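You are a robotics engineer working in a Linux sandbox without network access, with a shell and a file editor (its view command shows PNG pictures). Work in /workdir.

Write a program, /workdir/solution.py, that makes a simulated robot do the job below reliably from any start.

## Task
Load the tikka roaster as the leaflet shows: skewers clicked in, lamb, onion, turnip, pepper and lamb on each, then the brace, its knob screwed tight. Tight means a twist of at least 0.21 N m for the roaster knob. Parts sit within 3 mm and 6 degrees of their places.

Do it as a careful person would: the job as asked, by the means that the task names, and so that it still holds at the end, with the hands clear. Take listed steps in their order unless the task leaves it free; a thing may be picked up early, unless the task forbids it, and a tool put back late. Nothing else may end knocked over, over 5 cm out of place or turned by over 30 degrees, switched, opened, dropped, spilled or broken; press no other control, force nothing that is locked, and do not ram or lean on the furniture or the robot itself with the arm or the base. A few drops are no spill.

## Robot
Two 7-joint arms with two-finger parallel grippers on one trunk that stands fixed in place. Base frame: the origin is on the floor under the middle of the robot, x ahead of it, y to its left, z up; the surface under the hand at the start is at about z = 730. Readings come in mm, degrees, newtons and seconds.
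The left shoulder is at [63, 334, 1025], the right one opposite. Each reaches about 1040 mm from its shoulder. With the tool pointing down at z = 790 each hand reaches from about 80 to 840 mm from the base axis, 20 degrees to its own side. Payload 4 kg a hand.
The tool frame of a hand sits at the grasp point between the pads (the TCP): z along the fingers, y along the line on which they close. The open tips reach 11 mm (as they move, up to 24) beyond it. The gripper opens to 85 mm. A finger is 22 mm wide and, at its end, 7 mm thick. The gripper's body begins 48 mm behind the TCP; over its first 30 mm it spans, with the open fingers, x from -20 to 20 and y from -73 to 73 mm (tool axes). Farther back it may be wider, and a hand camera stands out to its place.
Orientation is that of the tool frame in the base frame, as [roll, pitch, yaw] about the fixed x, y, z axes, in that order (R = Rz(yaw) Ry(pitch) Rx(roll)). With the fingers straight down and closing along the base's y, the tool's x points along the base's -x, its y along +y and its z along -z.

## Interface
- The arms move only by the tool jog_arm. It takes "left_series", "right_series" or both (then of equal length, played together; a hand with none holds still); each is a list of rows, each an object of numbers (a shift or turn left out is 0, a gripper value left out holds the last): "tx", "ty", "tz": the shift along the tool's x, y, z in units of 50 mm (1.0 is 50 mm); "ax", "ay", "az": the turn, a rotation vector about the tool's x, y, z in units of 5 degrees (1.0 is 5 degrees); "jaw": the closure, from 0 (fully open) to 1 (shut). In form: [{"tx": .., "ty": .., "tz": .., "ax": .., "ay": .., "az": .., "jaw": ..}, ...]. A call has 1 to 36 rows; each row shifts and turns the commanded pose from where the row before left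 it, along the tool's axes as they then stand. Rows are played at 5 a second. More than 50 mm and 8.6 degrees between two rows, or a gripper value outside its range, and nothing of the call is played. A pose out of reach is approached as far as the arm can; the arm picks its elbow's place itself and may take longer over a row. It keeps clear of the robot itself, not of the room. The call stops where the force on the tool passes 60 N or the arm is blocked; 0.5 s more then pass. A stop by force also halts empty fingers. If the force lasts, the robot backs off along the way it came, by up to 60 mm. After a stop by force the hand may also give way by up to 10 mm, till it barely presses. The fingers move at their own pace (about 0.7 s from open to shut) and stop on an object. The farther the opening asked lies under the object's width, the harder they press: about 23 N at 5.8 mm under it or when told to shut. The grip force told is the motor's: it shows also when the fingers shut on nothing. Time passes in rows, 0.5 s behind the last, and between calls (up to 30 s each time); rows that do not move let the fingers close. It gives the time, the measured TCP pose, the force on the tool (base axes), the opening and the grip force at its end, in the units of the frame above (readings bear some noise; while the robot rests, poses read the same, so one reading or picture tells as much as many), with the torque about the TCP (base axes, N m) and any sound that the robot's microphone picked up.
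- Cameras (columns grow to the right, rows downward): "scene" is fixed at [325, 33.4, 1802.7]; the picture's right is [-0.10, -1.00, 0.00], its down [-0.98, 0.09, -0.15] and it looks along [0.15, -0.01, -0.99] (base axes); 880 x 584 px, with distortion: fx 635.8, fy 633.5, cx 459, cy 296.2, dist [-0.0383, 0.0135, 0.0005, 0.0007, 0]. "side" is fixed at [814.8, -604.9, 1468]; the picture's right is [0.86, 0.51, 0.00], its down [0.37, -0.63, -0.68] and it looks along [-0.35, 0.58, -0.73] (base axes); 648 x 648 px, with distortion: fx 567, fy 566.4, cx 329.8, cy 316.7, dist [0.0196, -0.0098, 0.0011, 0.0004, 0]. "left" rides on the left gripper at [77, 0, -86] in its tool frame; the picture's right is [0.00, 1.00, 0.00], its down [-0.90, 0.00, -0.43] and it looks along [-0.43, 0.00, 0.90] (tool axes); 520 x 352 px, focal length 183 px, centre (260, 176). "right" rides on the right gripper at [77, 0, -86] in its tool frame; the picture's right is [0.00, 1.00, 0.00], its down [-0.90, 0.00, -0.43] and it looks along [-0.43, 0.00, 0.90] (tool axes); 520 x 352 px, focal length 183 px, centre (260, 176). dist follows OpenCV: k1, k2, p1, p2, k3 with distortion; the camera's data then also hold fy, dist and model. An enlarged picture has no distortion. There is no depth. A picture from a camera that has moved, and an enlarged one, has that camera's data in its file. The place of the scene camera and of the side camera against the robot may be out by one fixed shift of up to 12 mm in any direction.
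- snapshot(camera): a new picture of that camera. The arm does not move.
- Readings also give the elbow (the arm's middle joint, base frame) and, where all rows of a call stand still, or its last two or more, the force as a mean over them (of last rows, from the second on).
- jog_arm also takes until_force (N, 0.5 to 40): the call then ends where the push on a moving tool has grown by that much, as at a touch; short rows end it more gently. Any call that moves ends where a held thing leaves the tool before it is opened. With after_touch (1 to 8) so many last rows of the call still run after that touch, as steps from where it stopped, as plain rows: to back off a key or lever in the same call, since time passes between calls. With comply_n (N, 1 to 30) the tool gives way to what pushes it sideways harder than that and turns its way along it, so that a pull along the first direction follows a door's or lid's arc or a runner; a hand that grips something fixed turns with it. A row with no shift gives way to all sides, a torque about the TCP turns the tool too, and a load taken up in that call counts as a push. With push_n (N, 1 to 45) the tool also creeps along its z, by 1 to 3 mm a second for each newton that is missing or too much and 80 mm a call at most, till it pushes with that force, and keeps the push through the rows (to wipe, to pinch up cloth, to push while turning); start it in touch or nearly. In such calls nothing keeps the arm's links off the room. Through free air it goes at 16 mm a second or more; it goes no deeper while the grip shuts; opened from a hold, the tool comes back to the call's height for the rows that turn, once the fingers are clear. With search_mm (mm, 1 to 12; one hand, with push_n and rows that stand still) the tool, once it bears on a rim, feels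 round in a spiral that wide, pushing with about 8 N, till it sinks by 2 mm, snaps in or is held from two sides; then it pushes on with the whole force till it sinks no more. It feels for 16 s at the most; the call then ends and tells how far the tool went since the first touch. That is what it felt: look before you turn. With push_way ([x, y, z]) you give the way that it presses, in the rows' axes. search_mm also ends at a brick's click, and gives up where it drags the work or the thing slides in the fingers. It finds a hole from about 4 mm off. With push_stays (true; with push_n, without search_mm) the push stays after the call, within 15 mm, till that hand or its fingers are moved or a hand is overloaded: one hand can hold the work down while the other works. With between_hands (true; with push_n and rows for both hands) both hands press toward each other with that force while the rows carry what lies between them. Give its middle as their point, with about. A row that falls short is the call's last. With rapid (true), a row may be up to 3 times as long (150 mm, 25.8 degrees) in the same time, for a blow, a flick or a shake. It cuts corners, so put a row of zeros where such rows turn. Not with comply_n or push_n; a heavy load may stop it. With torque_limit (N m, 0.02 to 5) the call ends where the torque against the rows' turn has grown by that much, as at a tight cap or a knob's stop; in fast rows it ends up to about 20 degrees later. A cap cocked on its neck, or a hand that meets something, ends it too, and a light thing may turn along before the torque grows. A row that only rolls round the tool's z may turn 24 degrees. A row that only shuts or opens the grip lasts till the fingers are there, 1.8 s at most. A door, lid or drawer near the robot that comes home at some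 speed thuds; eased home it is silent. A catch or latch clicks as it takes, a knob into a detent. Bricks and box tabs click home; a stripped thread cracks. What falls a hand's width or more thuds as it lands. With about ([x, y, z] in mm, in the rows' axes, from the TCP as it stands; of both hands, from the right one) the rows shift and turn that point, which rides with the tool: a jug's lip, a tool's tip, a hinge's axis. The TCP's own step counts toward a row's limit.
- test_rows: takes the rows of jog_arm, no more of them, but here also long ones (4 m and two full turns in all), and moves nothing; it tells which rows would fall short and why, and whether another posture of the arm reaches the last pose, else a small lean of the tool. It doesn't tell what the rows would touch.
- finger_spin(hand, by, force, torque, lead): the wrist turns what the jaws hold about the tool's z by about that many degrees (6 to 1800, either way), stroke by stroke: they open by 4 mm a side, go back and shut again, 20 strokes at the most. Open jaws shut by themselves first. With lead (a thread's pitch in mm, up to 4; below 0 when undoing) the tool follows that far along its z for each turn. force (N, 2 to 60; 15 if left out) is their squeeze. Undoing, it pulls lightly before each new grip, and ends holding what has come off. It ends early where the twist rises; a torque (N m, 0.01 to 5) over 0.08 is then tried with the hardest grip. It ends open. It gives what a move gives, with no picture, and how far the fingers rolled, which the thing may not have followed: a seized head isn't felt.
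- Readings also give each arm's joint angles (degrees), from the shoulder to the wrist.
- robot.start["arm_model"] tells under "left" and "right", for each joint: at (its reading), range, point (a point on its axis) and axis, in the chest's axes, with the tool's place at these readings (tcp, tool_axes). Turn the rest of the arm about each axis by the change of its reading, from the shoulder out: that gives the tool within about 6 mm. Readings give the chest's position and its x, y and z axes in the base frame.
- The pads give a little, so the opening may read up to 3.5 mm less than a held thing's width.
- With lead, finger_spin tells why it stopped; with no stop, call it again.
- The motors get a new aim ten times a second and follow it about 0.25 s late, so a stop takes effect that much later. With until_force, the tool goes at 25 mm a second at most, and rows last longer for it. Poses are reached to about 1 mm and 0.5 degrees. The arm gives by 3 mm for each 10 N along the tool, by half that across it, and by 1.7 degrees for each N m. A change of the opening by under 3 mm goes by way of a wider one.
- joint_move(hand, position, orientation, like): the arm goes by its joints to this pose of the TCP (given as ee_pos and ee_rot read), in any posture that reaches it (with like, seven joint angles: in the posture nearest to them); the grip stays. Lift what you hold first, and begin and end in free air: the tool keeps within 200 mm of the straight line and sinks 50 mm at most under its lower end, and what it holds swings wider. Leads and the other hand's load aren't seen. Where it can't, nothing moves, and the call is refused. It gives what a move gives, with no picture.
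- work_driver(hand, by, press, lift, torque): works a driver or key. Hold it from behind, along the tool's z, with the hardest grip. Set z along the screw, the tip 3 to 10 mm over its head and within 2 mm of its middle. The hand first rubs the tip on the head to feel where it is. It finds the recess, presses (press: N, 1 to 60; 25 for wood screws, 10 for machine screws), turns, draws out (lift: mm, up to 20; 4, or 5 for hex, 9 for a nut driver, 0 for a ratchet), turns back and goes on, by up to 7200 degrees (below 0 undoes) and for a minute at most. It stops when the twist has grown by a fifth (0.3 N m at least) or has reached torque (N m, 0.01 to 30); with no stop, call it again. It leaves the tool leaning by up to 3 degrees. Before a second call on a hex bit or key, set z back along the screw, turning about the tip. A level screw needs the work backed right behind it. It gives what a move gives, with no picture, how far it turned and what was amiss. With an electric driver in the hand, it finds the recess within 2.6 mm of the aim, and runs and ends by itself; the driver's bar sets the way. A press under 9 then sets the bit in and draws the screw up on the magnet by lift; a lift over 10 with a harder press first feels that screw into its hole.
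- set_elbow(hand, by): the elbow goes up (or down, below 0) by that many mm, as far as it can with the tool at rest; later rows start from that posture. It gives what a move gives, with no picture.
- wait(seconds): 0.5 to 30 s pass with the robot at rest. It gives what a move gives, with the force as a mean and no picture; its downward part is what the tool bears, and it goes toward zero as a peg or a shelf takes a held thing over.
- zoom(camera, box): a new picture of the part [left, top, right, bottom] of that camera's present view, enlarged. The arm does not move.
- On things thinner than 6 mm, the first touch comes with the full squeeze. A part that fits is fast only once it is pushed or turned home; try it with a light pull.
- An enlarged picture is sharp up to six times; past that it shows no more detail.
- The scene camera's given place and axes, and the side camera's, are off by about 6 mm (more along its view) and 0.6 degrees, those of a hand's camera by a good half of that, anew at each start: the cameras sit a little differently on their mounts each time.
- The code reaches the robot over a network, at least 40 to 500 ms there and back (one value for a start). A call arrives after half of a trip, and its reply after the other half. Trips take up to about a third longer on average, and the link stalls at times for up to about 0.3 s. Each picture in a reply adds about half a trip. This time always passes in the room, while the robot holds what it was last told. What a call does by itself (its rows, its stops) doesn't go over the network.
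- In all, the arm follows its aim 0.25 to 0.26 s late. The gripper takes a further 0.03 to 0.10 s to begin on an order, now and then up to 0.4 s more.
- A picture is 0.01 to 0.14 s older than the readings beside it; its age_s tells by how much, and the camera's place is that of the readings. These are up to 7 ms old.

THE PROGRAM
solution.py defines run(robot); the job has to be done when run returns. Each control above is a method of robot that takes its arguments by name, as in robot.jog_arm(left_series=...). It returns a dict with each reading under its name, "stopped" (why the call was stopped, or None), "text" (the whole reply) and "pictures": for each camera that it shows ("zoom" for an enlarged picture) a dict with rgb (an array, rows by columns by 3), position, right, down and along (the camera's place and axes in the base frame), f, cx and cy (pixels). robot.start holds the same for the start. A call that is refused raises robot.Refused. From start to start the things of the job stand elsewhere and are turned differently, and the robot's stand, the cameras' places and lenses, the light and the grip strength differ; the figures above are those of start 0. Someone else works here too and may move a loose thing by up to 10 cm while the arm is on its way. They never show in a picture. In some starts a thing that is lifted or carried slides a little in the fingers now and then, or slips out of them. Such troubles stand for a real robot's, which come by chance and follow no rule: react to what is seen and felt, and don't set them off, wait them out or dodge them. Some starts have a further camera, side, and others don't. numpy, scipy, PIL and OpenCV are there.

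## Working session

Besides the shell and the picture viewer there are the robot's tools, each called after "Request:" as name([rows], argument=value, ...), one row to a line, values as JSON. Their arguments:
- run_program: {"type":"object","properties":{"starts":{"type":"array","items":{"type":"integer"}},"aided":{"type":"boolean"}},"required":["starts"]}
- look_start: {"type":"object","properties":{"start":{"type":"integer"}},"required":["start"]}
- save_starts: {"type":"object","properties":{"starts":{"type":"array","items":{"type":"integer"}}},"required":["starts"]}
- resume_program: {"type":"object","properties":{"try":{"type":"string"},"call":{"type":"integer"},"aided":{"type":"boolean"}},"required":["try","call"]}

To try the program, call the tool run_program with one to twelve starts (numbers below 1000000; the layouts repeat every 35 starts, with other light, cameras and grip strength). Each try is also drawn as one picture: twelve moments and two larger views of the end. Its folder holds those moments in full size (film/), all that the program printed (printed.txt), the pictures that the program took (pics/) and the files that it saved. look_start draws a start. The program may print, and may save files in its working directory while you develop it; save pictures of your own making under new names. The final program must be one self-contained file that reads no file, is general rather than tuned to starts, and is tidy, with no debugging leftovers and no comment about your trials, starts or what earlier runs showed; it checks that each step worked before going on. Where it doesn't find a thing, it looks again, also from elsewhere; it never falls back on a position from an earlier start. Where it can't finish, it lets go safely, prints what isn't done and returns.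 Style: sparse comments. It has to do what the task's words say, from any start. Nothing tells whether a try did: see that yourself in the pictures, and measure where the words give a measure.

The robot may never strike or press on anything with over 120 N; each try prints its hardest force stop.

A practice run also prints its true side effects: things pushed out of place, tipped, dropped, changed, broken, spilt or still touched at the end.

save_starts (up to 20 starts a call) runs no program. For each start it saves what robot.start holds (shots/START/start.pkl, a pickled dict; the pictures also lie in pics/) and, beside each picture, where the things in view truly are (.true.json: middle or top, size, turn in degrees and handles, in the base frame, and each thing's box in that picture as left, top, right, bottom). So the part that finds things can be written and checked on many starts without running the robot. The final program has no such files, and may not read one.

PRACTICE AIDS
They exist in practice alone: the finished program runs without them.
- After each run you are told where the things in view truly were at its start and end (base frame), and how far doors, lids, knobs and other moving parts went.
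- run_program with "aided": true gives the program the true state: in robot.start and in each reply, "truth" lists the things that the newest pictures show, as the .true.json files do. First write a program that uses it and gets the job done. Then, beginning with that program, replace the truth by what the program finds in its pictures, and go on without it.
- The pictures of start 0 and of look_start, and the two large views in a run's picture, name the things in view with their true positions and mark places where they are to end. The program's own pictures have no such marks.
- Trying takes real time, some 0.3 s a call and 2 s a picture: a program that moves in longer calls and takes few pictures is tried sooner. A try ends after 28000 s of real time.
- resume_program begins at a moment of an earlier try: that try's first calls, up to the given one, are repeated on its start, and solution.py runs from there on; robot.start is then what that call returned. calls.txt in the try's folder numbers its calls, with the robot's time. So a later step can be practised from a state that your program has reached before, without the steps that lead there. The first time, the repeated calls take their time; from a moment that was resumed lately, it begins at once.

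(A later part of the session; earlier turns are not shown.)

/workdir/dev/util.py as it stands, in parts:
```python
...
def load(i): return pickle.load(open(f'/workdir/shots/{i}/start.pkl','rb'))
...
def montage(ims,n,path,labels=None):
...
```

View /workdir/v/a.jpg

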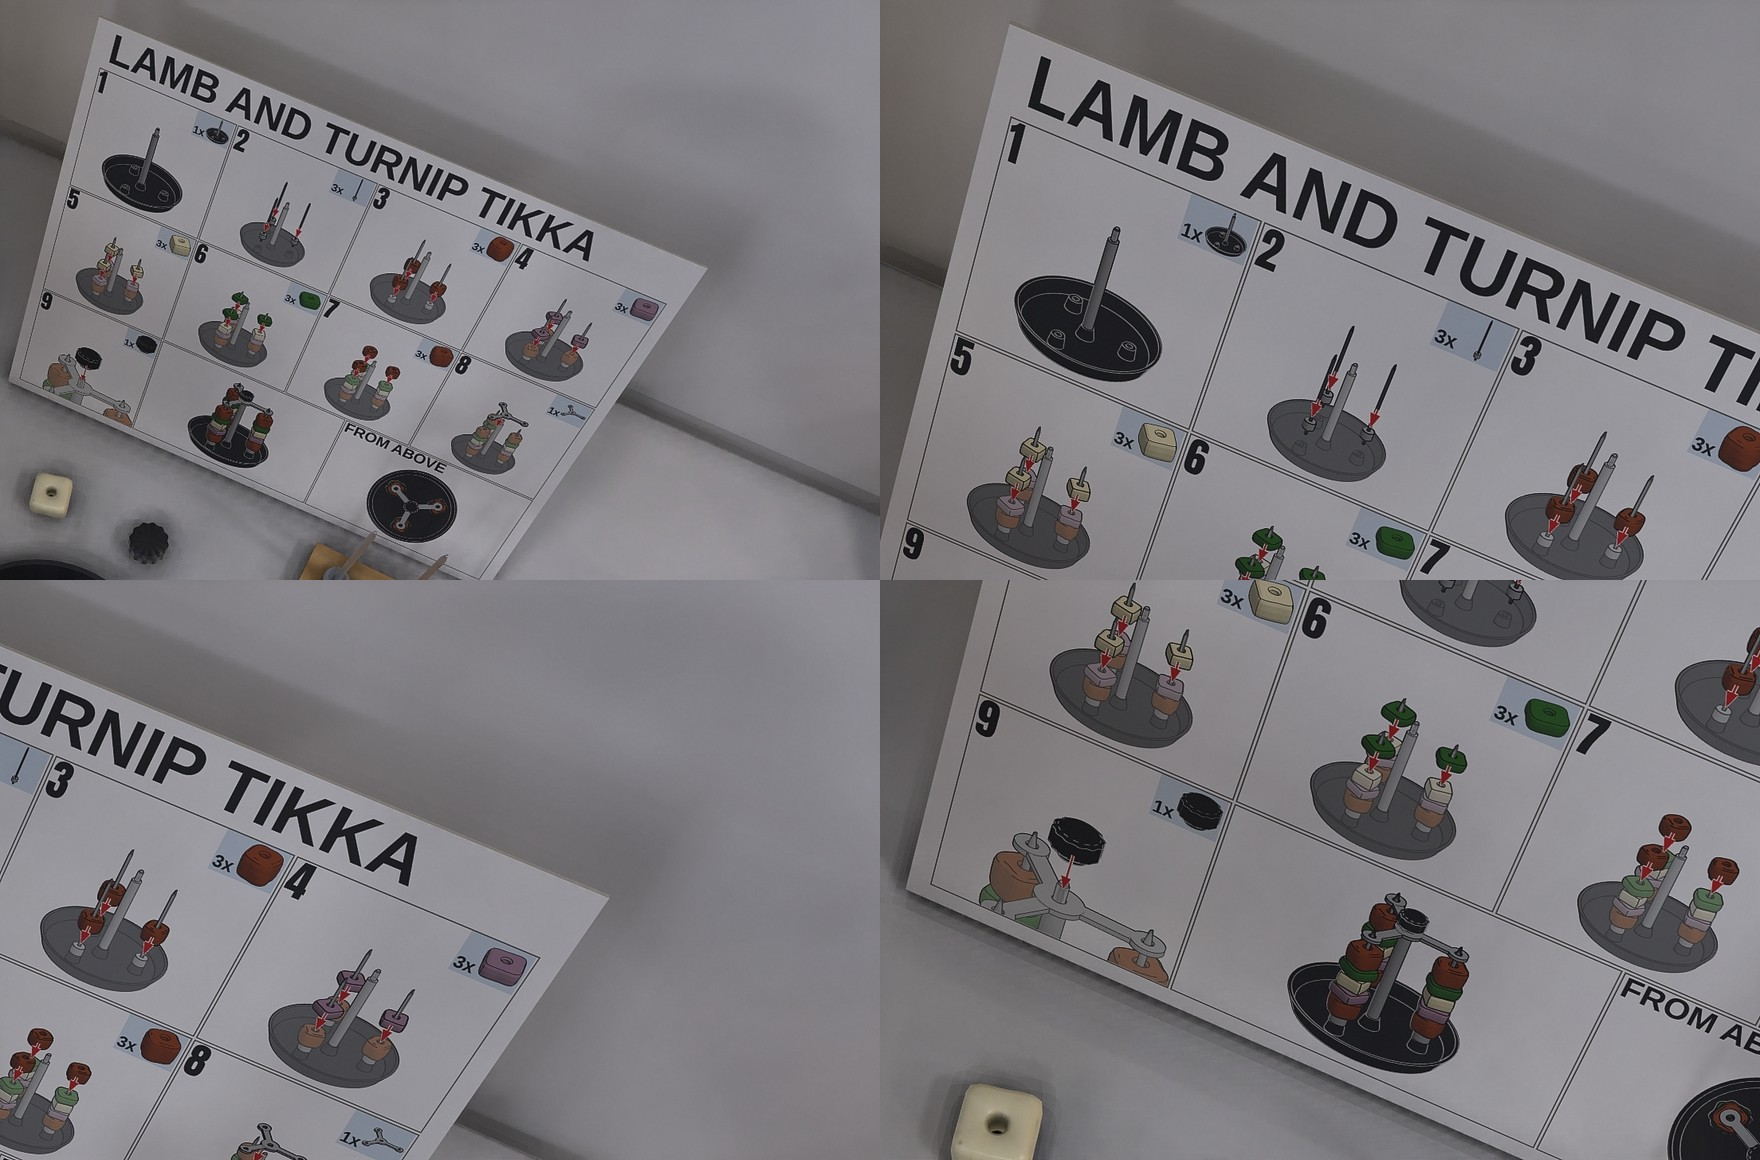

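View /workdir/v/b.jpg

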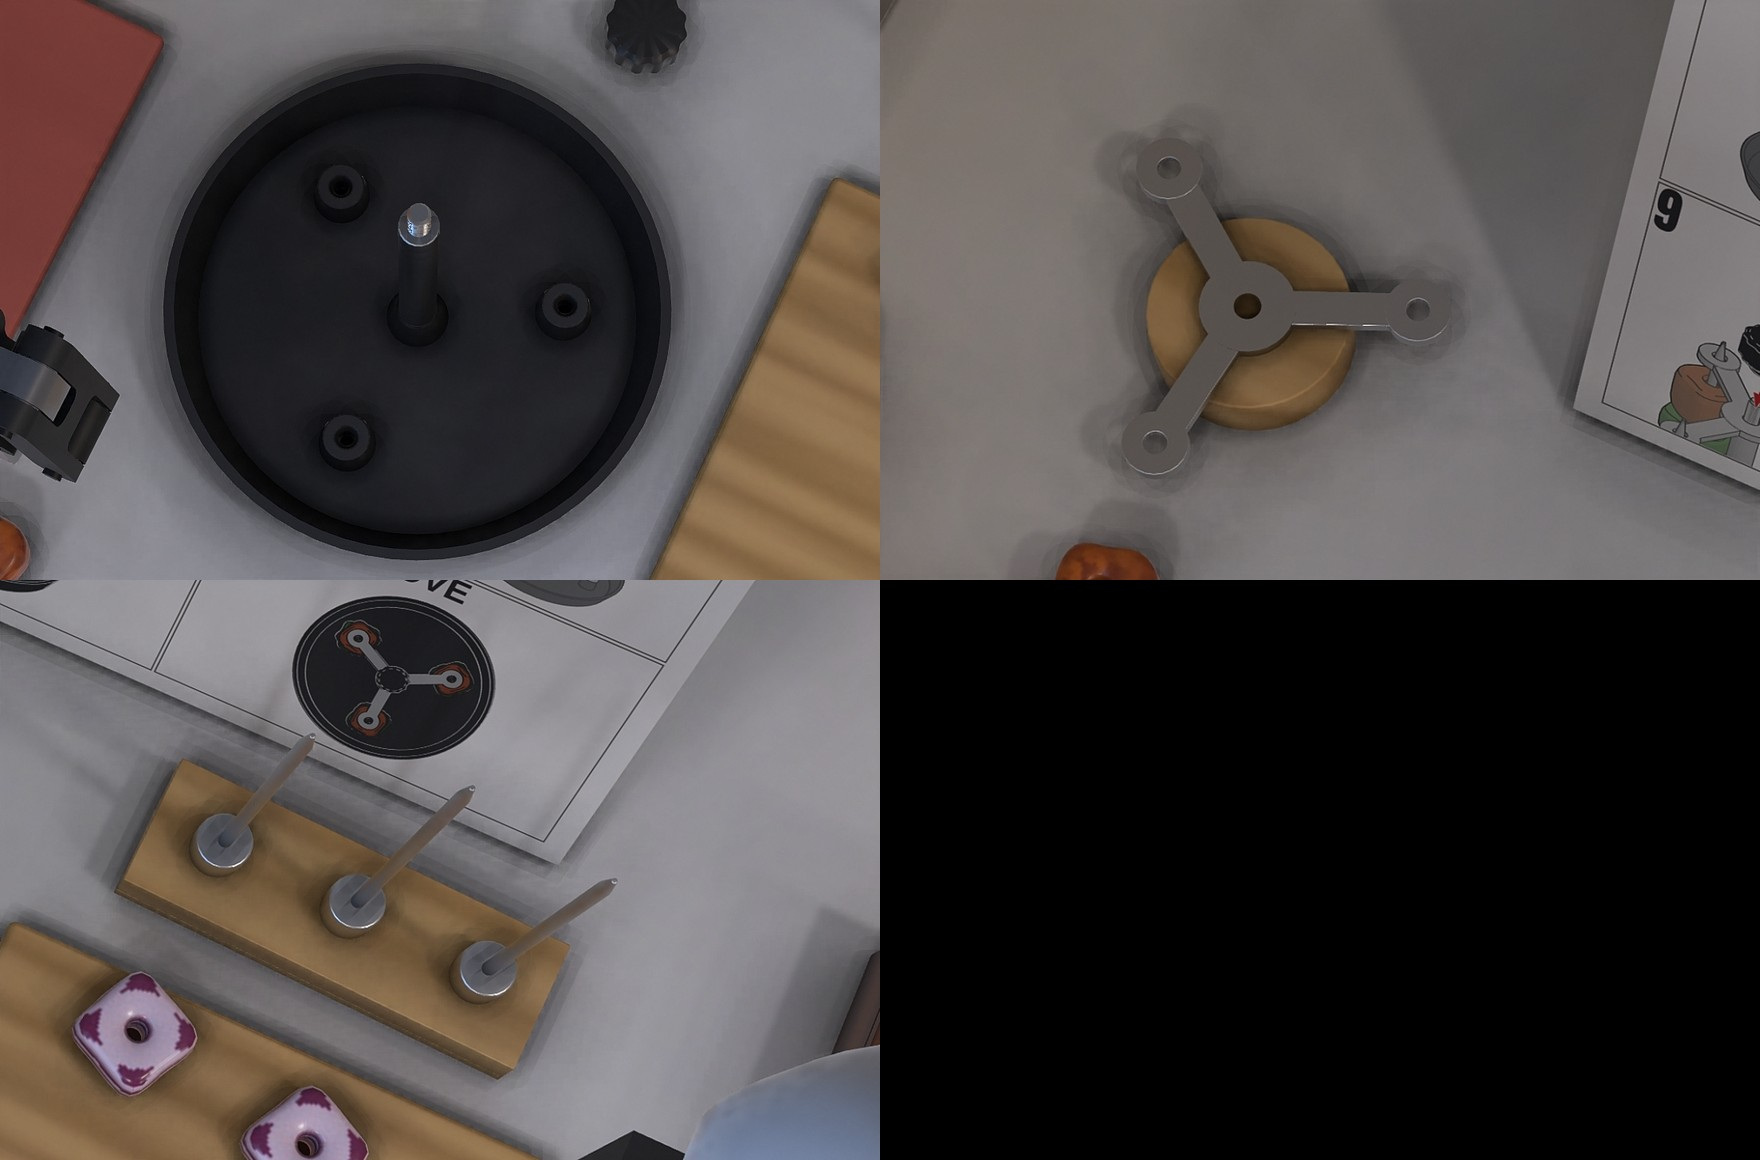

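View /workdir/v/c.jpg

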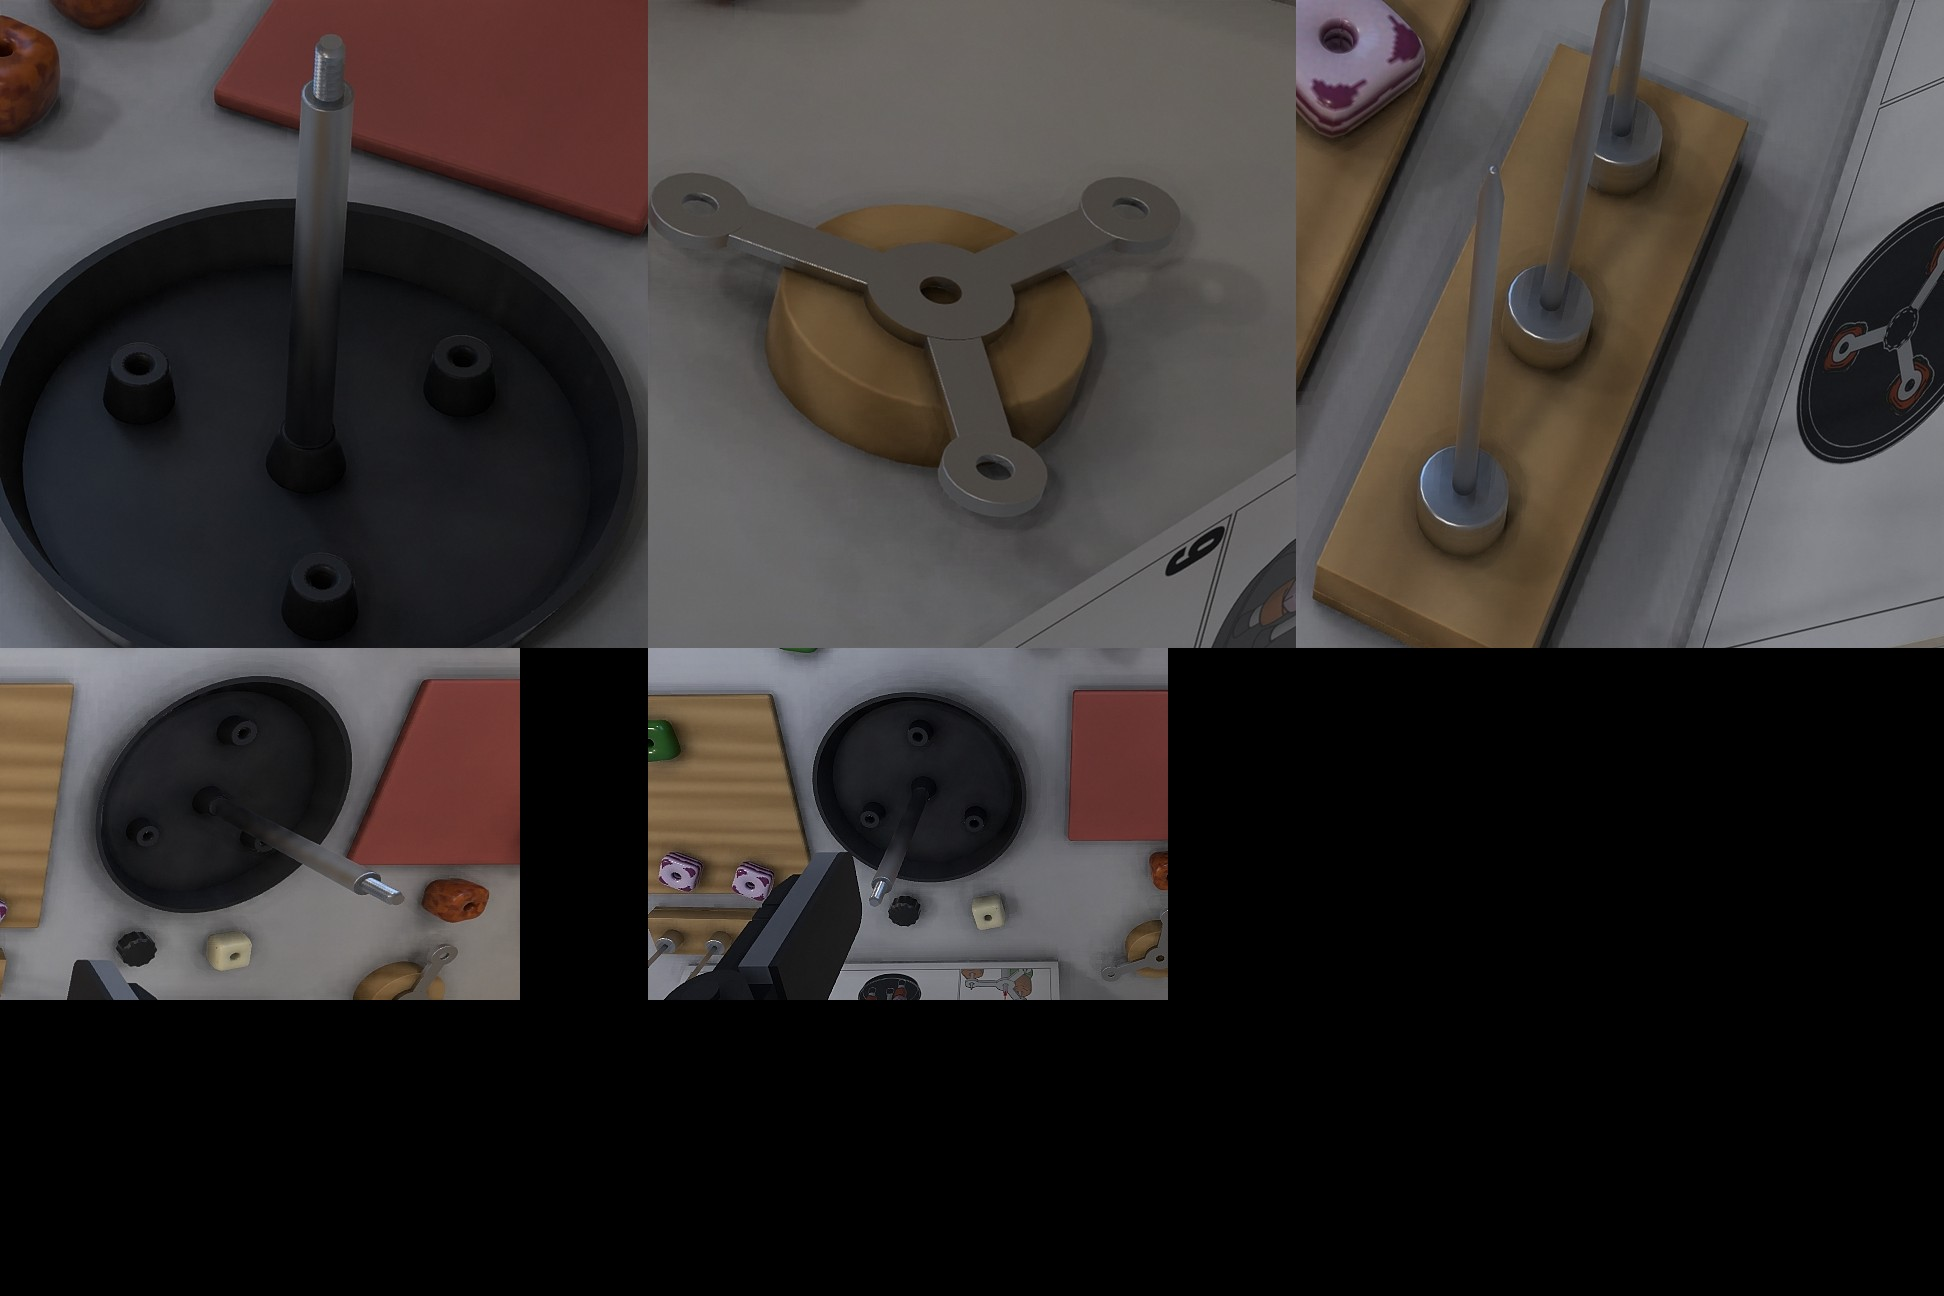

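```bash
cd /workdir; cat > dev/lib0.py <<'E'
import numpy as np, time, pickle
from scipy.spatial.transform import Rotation as Rot
def project(c,P):
    P=np.asarray(P,float); d=P-np.asarray(c['position'])
    z=d@np.asarray(c['along']); x=d@np.asarray(c['right'])/z; y=d@np.asarray(c['down'])/z
    if c.get('dist') is not None:
        k1,k2,p1,p2,k3=c['dist']; r=x*x+y*y; g=1+k1*r+k2*r*r+k3*r**3
        x,y=x*g+2*p1*x*y+p2*(r+2*x*x), y*g+p1*(r+2*y*y)+2*p2*x*y
    return np.stack([c['f']*x+c['cx'],c.get('fy',c['f'])*y+c['cy']],-1)
def down(az=180,tilt=0):
    # az: direction of the camera side (tool x); tilt>0: camera side rises
    return (Rot.from_euler('z',az,degrees=True)*Rot.from_euler('x',180,degrees=True)*Rot.from_euler('y',tilt,degrees=True)).as_matrix()
class Bot:
    def __init__(s,robot):
        s.r=robot; s.st=dict(robot.start); s.log=[]; s.n=0
    def call(s,name,**k):
        t=time.time(); r=getattr(s.r,name)(**k); s.n+=1
        s.st.update({a:b for a,b in r.items() if a!='pictures'})
        s.log.append((name,k,{a:b for a,b in r.items() if a!='pictures'},{c:{a:b for a,b in p.items() if a!='rgb'} for c,p in r.get('pictures',{}).items()}))
        pickle.dump(s.log,open('log.pkl','wb'))
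        s.dt=time.time()-t
        return r
    def pose(s,h): return np.array(s.st[h+'_ee_pos']),Rot.from_euler('xyz',s.st[h+'_ee_rot'],degrees=True).as_matrix()
    def rows(s,h,pts,step=40,ang=8,jaw=None):
        p,R=s.pose(h); out=[]
        for q,Q in pts:
            q=np.array(q,float); Q=R if Q is None else Q
            rv=Rot.from_matrix(R.T@Q).as_rotvec(degrees=True)
            n=max(1,int(np.ceil(max(np.linalg.norm(q-p)/step,np.linalg.norm(rv)/ang))))
            d=(q-p)/n; dR=Rot.from_rotvec(rv/n,degrees=True).as_matrix()
            for i in range(n):
                t=R.T@d/50; a=rv/n/5
                out.append(dict(tx=t[0],ty=t[1],tz=t[2],ax=a[0],ay=a[1],az=a[2])); R=R@dR
            p=q
        out=[{k:float(v) for k,v in r.items()} for r in out]
        if jaw is not None: out[0]['jaw']=jaw
        return out
    def show(s,h,tag=''):
        print(s.n,tag,'t',s.st['t'],'dt %.1f'%s.dt,*[s.st.get(h+'_'+k) for k in ('ee_pos','ee_rot','force','moment','grip_width','finger_force','joint angles','elbow')],s.st['stopped'],[l for l in s.st['text'].split('\n') if not l.startswith(('left_','right_','t:','chest'))],flush=True)
    def go(s,h,p,R=None,step=40,jaw=None,tail=0,**k):
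        rows=s.rows(h,[(p,R)],step,jaw=jaw)+[{}]*tail
        for i in range(0,len(rows),36): r=s.call('jog_arm',**{h+'_series':rows[i:i+36]},**k)
        s.show(h,'go %s %s'%(np.round(p,1),list(r.get('pictures',{})))); return r
    def jaw(s,h,j):
        r=s.call('jog_arm',**{h+'_series':[{'jaw':j}]}); s.show(h,'jaw'); return r
    def cam(s,h):
        p,R=s.pose(h); return dict(position=p+R@[76.5,0,-86.4],right=R@[0,1,0],down=R@[-.9025,0,-.4307],along=R@[-.4307,0,.9025],f=183.2,cx=260,cy=176)
    def zoom(s,h,P,half):
        c=s.cam(h) if h in('left','right') else s.r.start['pictures'].get(h) or CAMS[h]
        W,H={'scene':(880,584),'side':(648,648)}.get(h,(520,352))
        u,v=project(c,P); a=half*W/H
        u=np.clip(u,a,W-a); v=np.clip(v,half,H-half)
        r=s.call('zoom',camera=h,box=[int(u-a),int(v-half),int(u+a),int(v+half)]); print(s.n,'zoom',h,P,'dt %.1f'%s.dt); return r['pictures']['zoom']
E
cat dev/lib0.py > solution.py; cat >> solution.py <<'E'
def run(robot):
    b=Bot(robot)
    r=b.go('left',[430,330,1050]); print(r['text'])
    for p,R in (([557,74,960],down(180)),([557,74,960],down(240)),([557,74,960],down(300)),([520,20,950],down(240,30)),([560,0,960],down(150,0))):
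        b.go('right',p,R)
        b.zoom('right',[557,74,890],30); b.zoom('right',[557,74,750],60)
    b.go('right',[650,-160,940],down(180,0)); b.zoom('right',[735,-160,800],60)
    b.go('right',[600,-160,830],down(180,50)); b.zoom('right',[735,-160,800],90);b.zoom('right',[735,-160,760],40)
    b.zoom('side',[600,-160,900],130)
    b.zoom('scene',[600,-160,900],100)
    r=b.call('wait',seconds=1); print(r['text'])
    r=b.call('test_rows',right_series=b.rows('right',[([950,-160,800],down(180))],step=100)); print(r)
    r=b.call('joint_move',hand='right',position=[500,-200,950],orientation=[180,0,180]); b.show('right'); print(r['text'])
    r=b.call('set_elbow',hand='left',by=-30); b.show('left'); print(r['text'])
    r=b.call('set_elbow',hand='left',by=60); b.show('left')
E
```

```text
(no output)
```

Request:
run_program(starts=[3])

```text
start 3: the program ran to its end; ended at 29 s after 28 calls; force stops 0; side effects: none; picture: runs/004_start3/film.png
truly, at the start (base frame, mm): roaster base middle [557.0, 74.0, 815.0], turned -93.0 degrees; pierced lamb piece middle [580.0, 357.0, 752.0], turned -140.0 degrees; pierced lamb piece middle [675.0, 434.0, 743.0], turned 80.0 degrees; pierced lamb piece middle [340.0, 348.0, 743.0], turned 127.0 degrees; pierced onion piece middle [654.0, -103.0, 747.0], turned -26.0 degrees; pierced onion piece middle [643.0, -172.0, 747.0], turned 153.0 degrees; pierced onion piece middle [536.0, -267.0, 744.0], turned 177.0 degrees; pierced turnip piece middle [364.0, -202.0, 740.0], turned -57.0 degrees; pierced turnip piece middle [343.0, -87.0, 740.0], turned 81.0 degrees; pierced turnip piece middle [700.0, 129.0, 740.0], turned -78.0 degrees; pierced pepper piece middle [349.0, 80.0, 737.0], turned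 176.0 degrees; pierced pepper piece middle [505.0, -154.0, 746.0], turned -88.0 degrees; pierced pepper piece middle [413.0, -14.0, 737.0], turned -10.0 degrees; pierced lamb piece middle [407.0, 243.0, 743.0], turned 64.0 degrees; pierced lamb piece middle [646.0, 310.0, 743.0], turned -169.0 degrees; pierced lamb piece middle [402.0, 182.0, 743.0], turned 170.0 degrees
truly, at the end (base frame, mm): roaster base middle [557.0, 74.0, 815.0], turned -93.0 degrees; pierced lamb piece middle [580.0, 357.0, 752.0], turned -140.0 degrees; pierced lamb piece middle [675.0, 434.0, 743.0], turned 80.0 degrees; pierced lamb piece middle [340.0, 348.0, 743.0], turned 127.0 degrees; pierced onion piece middle [654.0, -103.0, 747.0], turned -26.0 degrees; pierced onion piece middle [643.0, -172.0, 747.0], turned 153.0 degrees; pierced onion piece middle [536.0, -267.0, 744.0], turned 177.0 degrees; pierced turnip piece middle [364.0, -202.0, 740.0], turned -57.0 degrees; pierced turnip piece middle [343.0, -87.0, 740.0], turned 81.0 degrees; pierced turnip piece middle [700.0, 129.0, 740.0], turned -78.0 degrees; pierced pepper piece middle [349.0, 80.0, 737.0], turned 176.0 degrees; pierced pepper piece middle [505.0, -154.0, 746.0], turned -88.0 degrees; pierced pepper piece middle [413.0, -14.0, 737.0], turned -10.0 degrees; pierced lamb piece middle [407.0, 243.0, 743.0], turned 64.0 degrees; pierced lamb piece middle [646.0, 310.0, 743.0], turned -169.0 degrees; pierced lamb piece middle [402.0, 182.0, 743.0], turned 170.0 degrees
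w: [464.0, -289.8, 1135.6]
chest position: [-0.0, -0.0, 1024.8]
chest axes: [[1.0, 0.0, 0.0], [0.0, 1.0, 0.0], [0.0, 0.0, 1.0]]
{'stopped': None, 'text': 'right hand would fall short: row 1, 2, 3, 4 (row 1: joint 6 at its end (1 is at the shoulder); short by 70.0 mm and 5.0 degrees; no clear posture reaches the last pose from here)', 'right hand would fall short': 'row 1, 2, 3, 4 (row 1: joint 6 at its end (1 is at the shoulder); short by 70.0 mm and 5.0 degrees; no clear posture reaches the last pose from here)', 'pictures': {}}
26  t 24.5 dt 1.2 [499.5, -199.3, 950.2] [180.0, 0.1, -180.0] [-0.4, -0.3, 0.3] [0.01, 0.05, 0.02] 85.2 0.1 [-16.4, 35.6, -53.7, 91.0, 30.3, 68.9, 136.7] [289.5, -407.7, 1369.5] None []
t: 24.5
left_ee_pos: [430.5, 333.1, 1050.1]
left_ee_rot: [180.0, 0.0, 180.0]
left_force: [0.0, -0.4, 0.1]
left_moment: [-0.02, 0.0, 0.0]
left_grip_width: 85.3
left_finger_force: 0.1
left_joint angles: [-21.7, 10.7, -25.3, 95.1, 4.7, 75.3, 175.6]
left_elbow: [129.0, 362.1, 1440.2]
right_ee_pos: [499.5, -199.3, 950.2]
right_ee_rot: [180.0, 0.1, -180.0]
right_force: [-0.4, -0.3, 0.3]
right_moment: [0.01, 0.05, 0.02]
right_grip_width: 85.2
right_finger_force: 0.1
right_joint angles: [-16.4, 35.6, -53.7, 91.0, 30.3, 68.9, 136.7]
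right_elbow: [289.5, -407.7, 1369.5]
chest position: [-0.0, -0.0, 1024.8]
chest axes: [[1.0, 0.0, 0.0], [0.0, 1.0, 0.0], [0.0, 0.0, 1.0]]
27  t 27.0 dt 0.8 [430.5, 333.1, 1050.2] [180.0, 0.0, 180.0] [-0.2, -0.9, 0.0] [-0.02, 0.02, -0.03] 85.3 0.1 [-53.3, 24.2, -75.2, 94.2, 23.7, 80.1, 155.1] [151.8, 469.8, 1414.1] None []
t: 27.0
left_ee_pos: [430.5, 333.1, 1050.2]
left_ee_rot: [180.0, 0.0, 180.0]
left_force: [-0.2, -0.9, 0.0]
left_moment: [-0.02, 0.02, -0.03]
left_grip_width: 85.3
left_finger_force: 0.1
left_joint angles: [-53.3, 24.2, -75.2, 94.2, 23.7, 80.1, 155.1]
left_elbow: [151.8, 469.8, 1414.1]
right_ee_pos: [499.3, -199.5, 950.0]
right_ee_rot: [180.0, 0.1, -179.9]
right_force: [-0.2, -1.0, -0.6]
right_moment: [0.04, -0.02, 0.01]
right_grip_width: 85.2
right_finger_force: 0.0
right_joint angles: [-16.5, 35.7, -53.8, 91.1, 30.3, 68.9, 136.7]
right_elbow: [289.5, -407.7, 1369.5]
chest position: [-0.0, -0.0, 1024.8]
chest axes: [[1.0, 0.0, 0.0], [0.0, 1.0, 0.0], [0.0, 0.0, 1.0]]
28  t 28.9 dt 1.0 [430.5, 333.0, 1050.1] [180.0, 0.0, 180.0] [-0.3, 0.3, -0.4] [-0.03, 0.02, 0.01] 85.3 0.1 [-35.5, 13.2, -43.3, 94.7, 9.2, 75.9, 170.7] [131.7, 388.2, 1437.4] None ['left hand out of reach, approached as far as the arm can: row 1']
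```

```bash
cd /workdir; d=$(ls -d runs/* | tail -1); ls $d $d/pics | head -30; cat $d/printed.txt
```

```text
runs/004_start3:
calls.txt
film
film.png
log.pkl
pics
printed.txt
solution.py

runs/004_start3/pics:
000_left.json
000_left.png
000_right.json
000_right.png
000_scene.json
000_scene.png
000_side.json
000_side.png
003_zoom.json
003_zoom.png
004_zoom.json
004_zoom.png
007_zoom.json
007_zoom.png
008_zoom.json
008_zoom.png
010_zoom.json
010_zoom.png
011_zoom.json
011_zoom.png
1 go [ 430  330 1050] [] t 1.6 dt 0.6 [430.2, 333.7, 1050.1] [-179.9, 0.0, 180.0] [0.3, -0.3, -1.4] [-0.02, -0.01, 0.02] 85.3 0.0 [-21.8, 10.6, -25.3, 95.1, 4.6, 75.3, 175.7] [126.4, 364.4, 1439.7] None ["left joints allow a turn about the tool's z of: [0.0, -360.0]"]
t: 1.6
left_ee_pos: [430.2, 333.7, 1050.1]
left_ee_rot: [-179.9, 0.0, 180.0]
left_force: [0.3, -0.3, -1.4]
left_moment: [-0.02, -0.01, 0.02]
left_grip_width: 85.3
left_finger_force: 0.0
left_joint angles: [-21.8, 10.6, -25.3, 95.1, 4.6, 75.3, 175.7]
left_elbow: [126.4, 364.4, 1439.7]
right_ee_pos: [510.3, -186.8, 1036.6]
right_ee_rot: [180.0, 0.0, -180.0]
right_force: [0.3, 0.0, -1.1]
right_moment: [0.0, 0.01, 0.02]
right_grip_width: 85.2
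right_finger_force: 0.1
right_joint angles: [-10.3, 30.0, -46.8, 77.8, 21.6, 81.2, 144.2]
right_elbow: [261.7, -374.1, 1394.6]
left joints allow a turn about the tool's z of: [0.0, -360.0]
chest position: [-0.0, -0.0, 1024.8]
chest axes: [[1.0, 0.0001, 0.0], [-0.0001, 1.0, 0.0], [0.0, 0.0, 1.0]]
2 go [557  74 960] [] t 4.4 dt 1.4 [559.0, 72.0, 961.9] [180.0, 0.0, -180.0] [0.4, -0.1, -0.2] [-0.02, -0.02, -0.02] 85.2 0.1 [27.4, 55.2, -38.3, 41.5, 30.6, 90.0, 128.4] [366.7, -177.4, 1268.4] None ["right joints allow a turn about the tool's z of: [330.0, -50.0]"]
3 zoom right [557, 74, 890] dt 0.6
4 zoom right [557, 74, 750] dt 0.6
5 go [557  74 960] [] t 8.2 dt 1.2 [554.8, 77.9, 958.6] [-179.9, 0.0, -119.9] [-0.5, 0.7, 1.0] [-0.03, -0.01, 0.01] 85.2 0.0 [21.8, 69.1, -89.2, 41.2, 75.4, 105.1, 175.3] [424.0, -196.0, 1180.8] None ["right joints allow a turn about the tool's z of: [360.0, 0.0]"]
6 zoom right [557, 74, 890] dt 1.0
7 zoom right [557, 74, 750] dt 0.5
8 go [557  74 960] [] t 9.5 dt 0.4 [555.2, 77.3, 957.9] [-179.9, 0.0, -119.0] [0.2, 0.1, -0.1] [0.02, 0.01, 0.01] 85.2 0.0 [22.0, 71.9, -97.8, 41.3, 83.5, 108.6, 175.5] [432.5, -188.9, 1161.4] None ['right hand out of reach, approached as far as the arm can: row 1 (row 1: joint 7 at its end (1 is at the shoulder); short by 1.0 mm and 7.0 degrees)', "right joints allow a turn about the tool's z of: [350.0, 0.0]"]
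9 zoom right [557, 74, 890] dt 0.4
10 zoom right [557, 74, 750] dt 0.4
11 go [520  20 950] [] t 10.9 dt 0.4 [553.1, 74.4, 957.7] [179.9, -1.1, -119.4] [0.6, 1.0, -0.4] [0.0, 0.01, -0.02] 85.2 0.0 [23.8, 76.0, -110.9, 40.4, 96.5, 115.3, 175.1] [438.3, -178.4, 1134.2] None ['right hand out of reach, approached as far as the arm can: row 1 (row 1: joint 6, 7 at its end (1 is at the shoulder); short by 13.0 mm and 6.0 degrees)', "right joints allow a turn about the tool's z of: [350.0, 0.0]"]
12 zoom right [557, 74, 890] dt 0.4
13 zoom right [557, 74, 750] dt 0.4
14 go [560   0 960] [] t 14.2 dt 1.1 [559.0, -0.7, 960.0] [-179.8, -0.2, 150.0] [0.2, 0.3, -0.2] [0.0, 0.04, 0.02] 85.2 0.1 [9.0, 65.0, -85.3, 55.6, 66.4, 100.4, 84.3] [438.1, -282.8, 1208.9] None ["right joints allow a turn about the tool's z of: [280.0, -90.0]"]
15 zoom right [557, 74, 890] dt 0.9
16 zoom right [557, 74, 750] dt 0.4
17 go [ 650 -160  940] [] t 16.2 dt 0.6 [653.3, -162.0, 937.3] [179.8, -0.1, -179.8] [-0.3, 0.7, 0.6] [-0.03, 0.03, -0.02] 85.2 0.0 [-7.1, 69.5, -89.0, 52.8, 72.6, 101.4, 132.8] [448.7, -389.7, 1177.9] None ["right joints allow a turn about the tool's z of: [320.0, -40.0]"]
18 zoom right [735, -160, 800] dt 0.4
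19 go [ 600 -160  830] [] t 18.0 dt 0.7 [627.5, -159.8, 890.9] [-179.8, -22.9, 179.8] [-0.9, 0.4, -0.1] [0.03, -0.01, -0.01] 85.2 0.1 [7.3, 75.7, -66.0, 17.9, 53.0, 117.4, 153.1] [464.0, -289.8, 1135.6] None ['right hand out of reach, approached as far as the arm can: row 4 (row 4: joint 6 at its end (1 is at the shoulder); short by 13.0 mm and 5.0 degrees)', "right joints allow a turn about the tool's z of: [330.0, -20.0]"]
20 zoom right [735, -160, 800] dt 0.5
21 zoom right [735, -160, 760] dt 0.4
22 zoom side [600, -160, 900] dt 0.9
23 zoom scene [600, -160, 900] dt 1.2
t: 20.3
left_ee_pos: [430.5, 333.1, 1050.2]
left_ee_rot: [180.0, 0.0, 180.0]
left_force: [-0.4, 0.1, 0.1]
left_mean force: [-0.14, -0.08, 0.05]
left_moment: [0.03, -0.01, 0.02]
left_grip_width: 85.3
left_finger_force: 0.1
left_joint angles: [-21.7, 10.7, -25.3, 95.1, 4.7, 75.3, 175.6]
left_elbow: [129.0, 362.1, 1440.2]
right_ee_pos: [627.5, -159.9, 890.9]
right_ee_rot: [-179.7, -22.8, 179.8]
right_force: [0.1, 0.4, -0.5]
right_mean force: [0.17, 0.01, 0.03]
right_moment: [0.01, 0.01, -0.05]
right_grip_width: 85.2
right_finger_force: 0.1
right_joint angles: [7.3, 75.7, -66.0, 18.0, 53.0, 117.3, 153.1]
right_elbow: [464.0, -289.8, 1135.6]
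chest position: [-0.0, -0.0, 1024.8]
chest axes: [[1.0, 0.0, 0.0], [0.0, 1.0, 0.0], [0.0, 0.0, 1.0]]
{'stopped': None, 'text': 'right hand would fall short: row 1, 2, 3, 4 (row 1: joint 6 at its end (1 is at the shoulder); short by 70.0 mm and 5.0 degrees; no clear posture reaches the last pose from here)', 'right hand would fall short': 'row 1, 2, 3, 4 (row 1: joint 6 at its end (1 is at the shoulder); short by 70.0 mm and 5.0 degrees; no clear posture reaches the last pose from here)', 'pictures': {}}
26  t 24.5 dt 1.2 [499.5, -199.3, 950.2] [180.0, 0.1, -180.0] [-0.4, -0.3, 0.3] [0.01, 0.05, 0.02] 85.2 0.1 [-16.4, 35.6, -53.7, 91.0, 30.3, 68.9, 136.7] [289.5, -407.7, 1369.5] None []
t: 24.5
left_ee_pos: [430.5, 333.1, 1050.1]
left_ee_rot: [180.0, 0.0, 180.0]
left_force: [0.0, -0.4, 0.1]
left_moment: [-0.02, 0.0, 0.0]
left_grip_width: 85.3
left_finger_force: 0.1
left_joint angles: [-21.7, 10.7, -25.3, 95.1, 4.7, 75.3, 175.6]
left_elbow: [129.0, 362.1, 1440.2]
right_ee_pos: [499.5, -199.3, 950.2]
right_ee_rot: [180.0, 0.1, -180.0]
right_force: [-0.4, -0.3, 0.3]
right_moment: [0.01, 0.05, 0.02]
right_grip_width: 85.2
right_finger_force: 0.1
right_joint angles: [-16.4, 35.6, -53.7, 91.0, 30.3, 68.9, 136.7]
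right_elbow: [289.5, -407.7, 1369.5]
chest position: [-0.0, -0.0, 1024.8]
chest axes: [[1.0, 0.0, 0.0], [0.0, 1.0, 0.0], [0.0, 0.0, 1.0]]
27  t 27.0 dt 0.8 [430.5, 333.1, 1050.2] [180.0, 0.0, 180.0] [-0.2, -0.9, 0.0] [-0.02, 0.02, -0.03] 85.3 0.1 [-53.3, 24.2, -75.2, 94.2, 23.7, 80.1, 155.1] [151.8, 469.8, 1414.1] None []
t: 27.0
left_ee_pos: [430.5, 333.1, 1050.2]
left_ee_rot: [180.0, 0.0, 180.0]
left_force: [-0.2, -0.9, 0.0]
left_moment: [-0.02, 0.02, -0.03]
left_grip_width: 85.3
left_finger_force: 0.1
left_joint angles: [-53.3, 24.2, -75.2, 94.2, 23.7, 80.1, 155.1]
left_elbow: [151.8, 469.8, 1414.1]
right_ee_pos: [499.3, -199.5, 950.0]
right_ee_rot: [180.0, 0.1, -179.9]
right_force: [-0.2, -1.0, -0.6]
right_moment: [0.04, -0.02, 0.01]
right_grip_width: 85.2
right_finger_force: 0.0
right_joint angles: [-16.5, 35.7, -53.8, 91.1, 30.3, 68.9, 136.7]
right_elbow: [289.5, -407.7, 1369.5]
chest position: [-0.0, -0.0, 1024.8]
chest axes: [[1.0, 0.0, 0.0], [0.0, 1.0, 0.0], [0.0, 0.0, 1.0]]
28  t 28.9 dt 1.0 [430.5, 333.0, 1050.1] [180.0, 0.0, 180.0] [-0.3, 0.3, -0.4] [-0.03, 0.02, 0.01] 85.3 0.1 [-35.5, 13.2, -43.3, 94.7, 9.2, 75.9, 170.7] [131.7, 388.2, 1437.4] None ['left hand out of reach, approached as far as the arm can: row 1']
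```

```bash
cd /workdir/dev; python3 - <<'E'
from util import *
import glob
f=sorted(glob.glob('../runs/004_start3/pics/*zoom*.png')); print([x[-12:-9] for x in f])
ims=[np.array(Image.open(x).convert('RGB')) for x in f]
montage([ims[i] for i in (0,1,2,3,8,9,10,11,12)],3,'../v/a.jpg'); montage(ims[13:],2,'../v/b.jpg')
import pickle
from scipy.spatial.transform import Rotation as Rot
for h in ('left','right'):
  A=[]
  for i in range(35):
    s=load(i); c=s['pictures'][h]; R=Rot.from_euler('xyz',s[h+'_ee_rot'],degrees=True).as_matrix()
    A.append(np.r_[R.T@(c['position']-s[h+'_ee_pos']),R.T@c['along'],R.T@c['right']])
  print(np.mean(A,0).round(4),np.std(A,0).round(4))
E
```

```text
['003', '004', '007', '008', '010', '011', '013', '014', '017', '018', '020', '022', '023', '024', '025']
[ 7.68900e+01  1.41000e-02 -8.66952e+01 -4.30600e-01 -0.00000e+00
  9.02600e-01 -0.00000e+00  1.00000e+00  1.00000e-04] [0.3415 0.356  0.1942 0.0008 0.001  0.0004 0.0011 0.     0.0009]
[ 7.67855e+01 -5.27000e-02 -8.63384e+01 -4.30300e-01  2.00000e-04
  9.02700e-01  1.00000e-04  1.00000e+00 -2.00000e-04] [0.4777 0.4642 0.1828 0.001  0.0009 0.0005 0.0011 0.     0.001 ]
```

View /workdir/v/a.jpg

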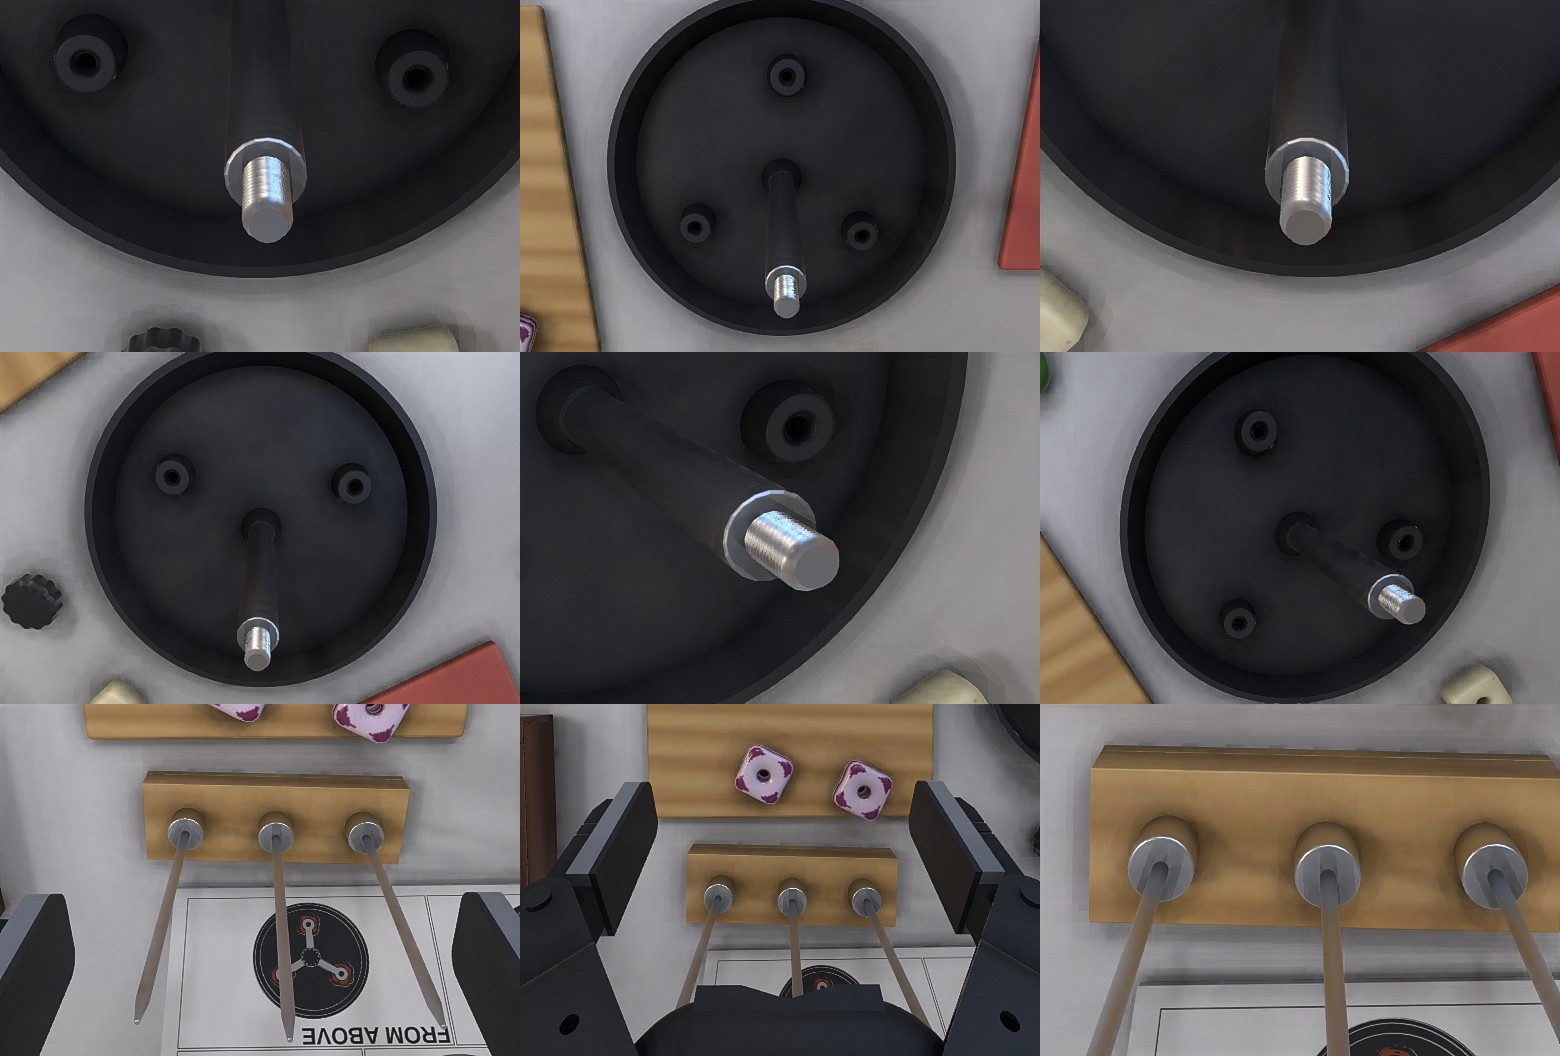

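View /workdir/v/b.jpg

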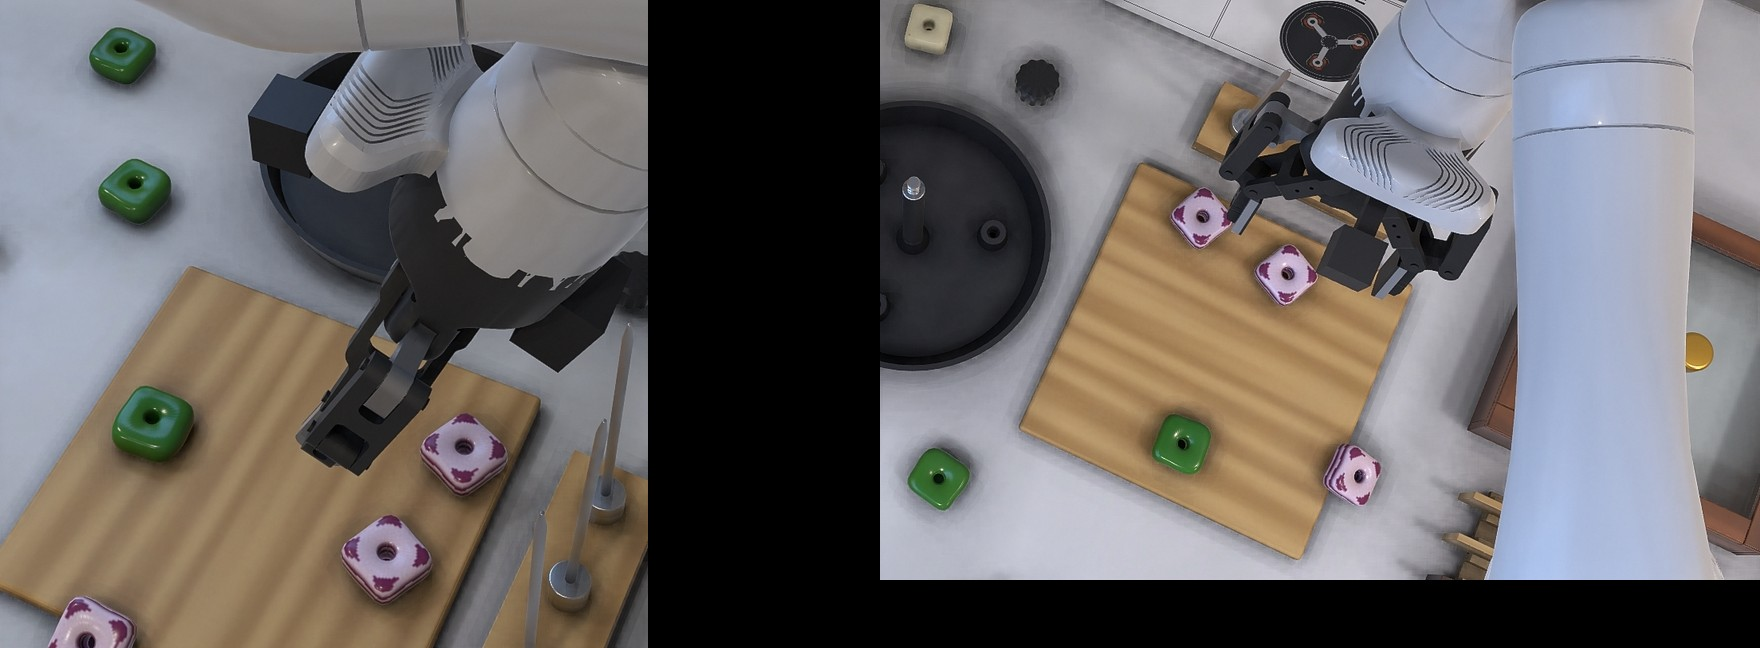

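```bash
cd /workdir; sed -i "s/def go(s,h,p,R=None,step=40,jaw=None,tail=0/def go(s,h,p,R=None,step=40,jaw=None,tail=2/; s/; print(s.n,'zoom',h,P,'dt %.1f'%s.dt)//" dev/lib0.py
python3 - <<'E'
s=open('/workdir/dev/lib0.py').read()
s=s.replace("'t',s.st['t'],'dt %.1f'%s.dt,","").replace("'t:','chest')","'t:','chest','left joints allow','right joints allow')")
open('/workdir/dev/lib0.py','w').write(s)
E
cat dev/lib0.py > solution.py; cat >> solution.py <<'E'
def run(robot):
    b=Bot(robot)
    B=np.array([557,74,0])
    def view(h,p,R):
        b.go(h,p,R); b.call('wait',seconds=0.5)
        b.zoom(h,[557,74,890],30); b.zoom(h,[557,74,770],75)
    b.go('left',[400,300,1050],down(220))
    for p,R in (([557,74,950],down(200)),([557,74,950],down(120)),([557,74,950],down(30)),([540,40,950],down(-60)),([500,10,930],down(45,30)),([510,0,880],down(45,50))):
        view('right',p,R)
    b.go('right',[480,-30,980],down(30,20))
    b.go('right',[660,-160,930],down(0,20)); b.zoom('right',[735,-160,800],70)
    b.go('right',[650,-160,860],down(0,50)); b.zoom('right',[735,-160,810],100)
    b.go('right',[640,-220,860],down(30,50)); b.zoom('right',[735,-160,810],100)
    b.go('right',[450,-300,1000],down(0,0))
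    for p,R in (([557,74,950],down(200)),([557,74,950],down(280)),([557,74,950],down(0)),([557,74,950],down(80)),([490,120,930],down(-35,30))):
        view('left',p,R)
    b.go('left',[600,300,950],down(0,20))
    b.go('left',[740,300,830],down(0,25)); b.zoom('left',[760,300,750],90)
    b.go('left',[700,300,790],down(0,50)); b.zoom('left',[760,300,750],90)
    b.go('left',[600,300,950],down(0,20))
    b.call('snapshot',camera='left')
    print('\n'*3000)
E
```

```text
(no output)
```

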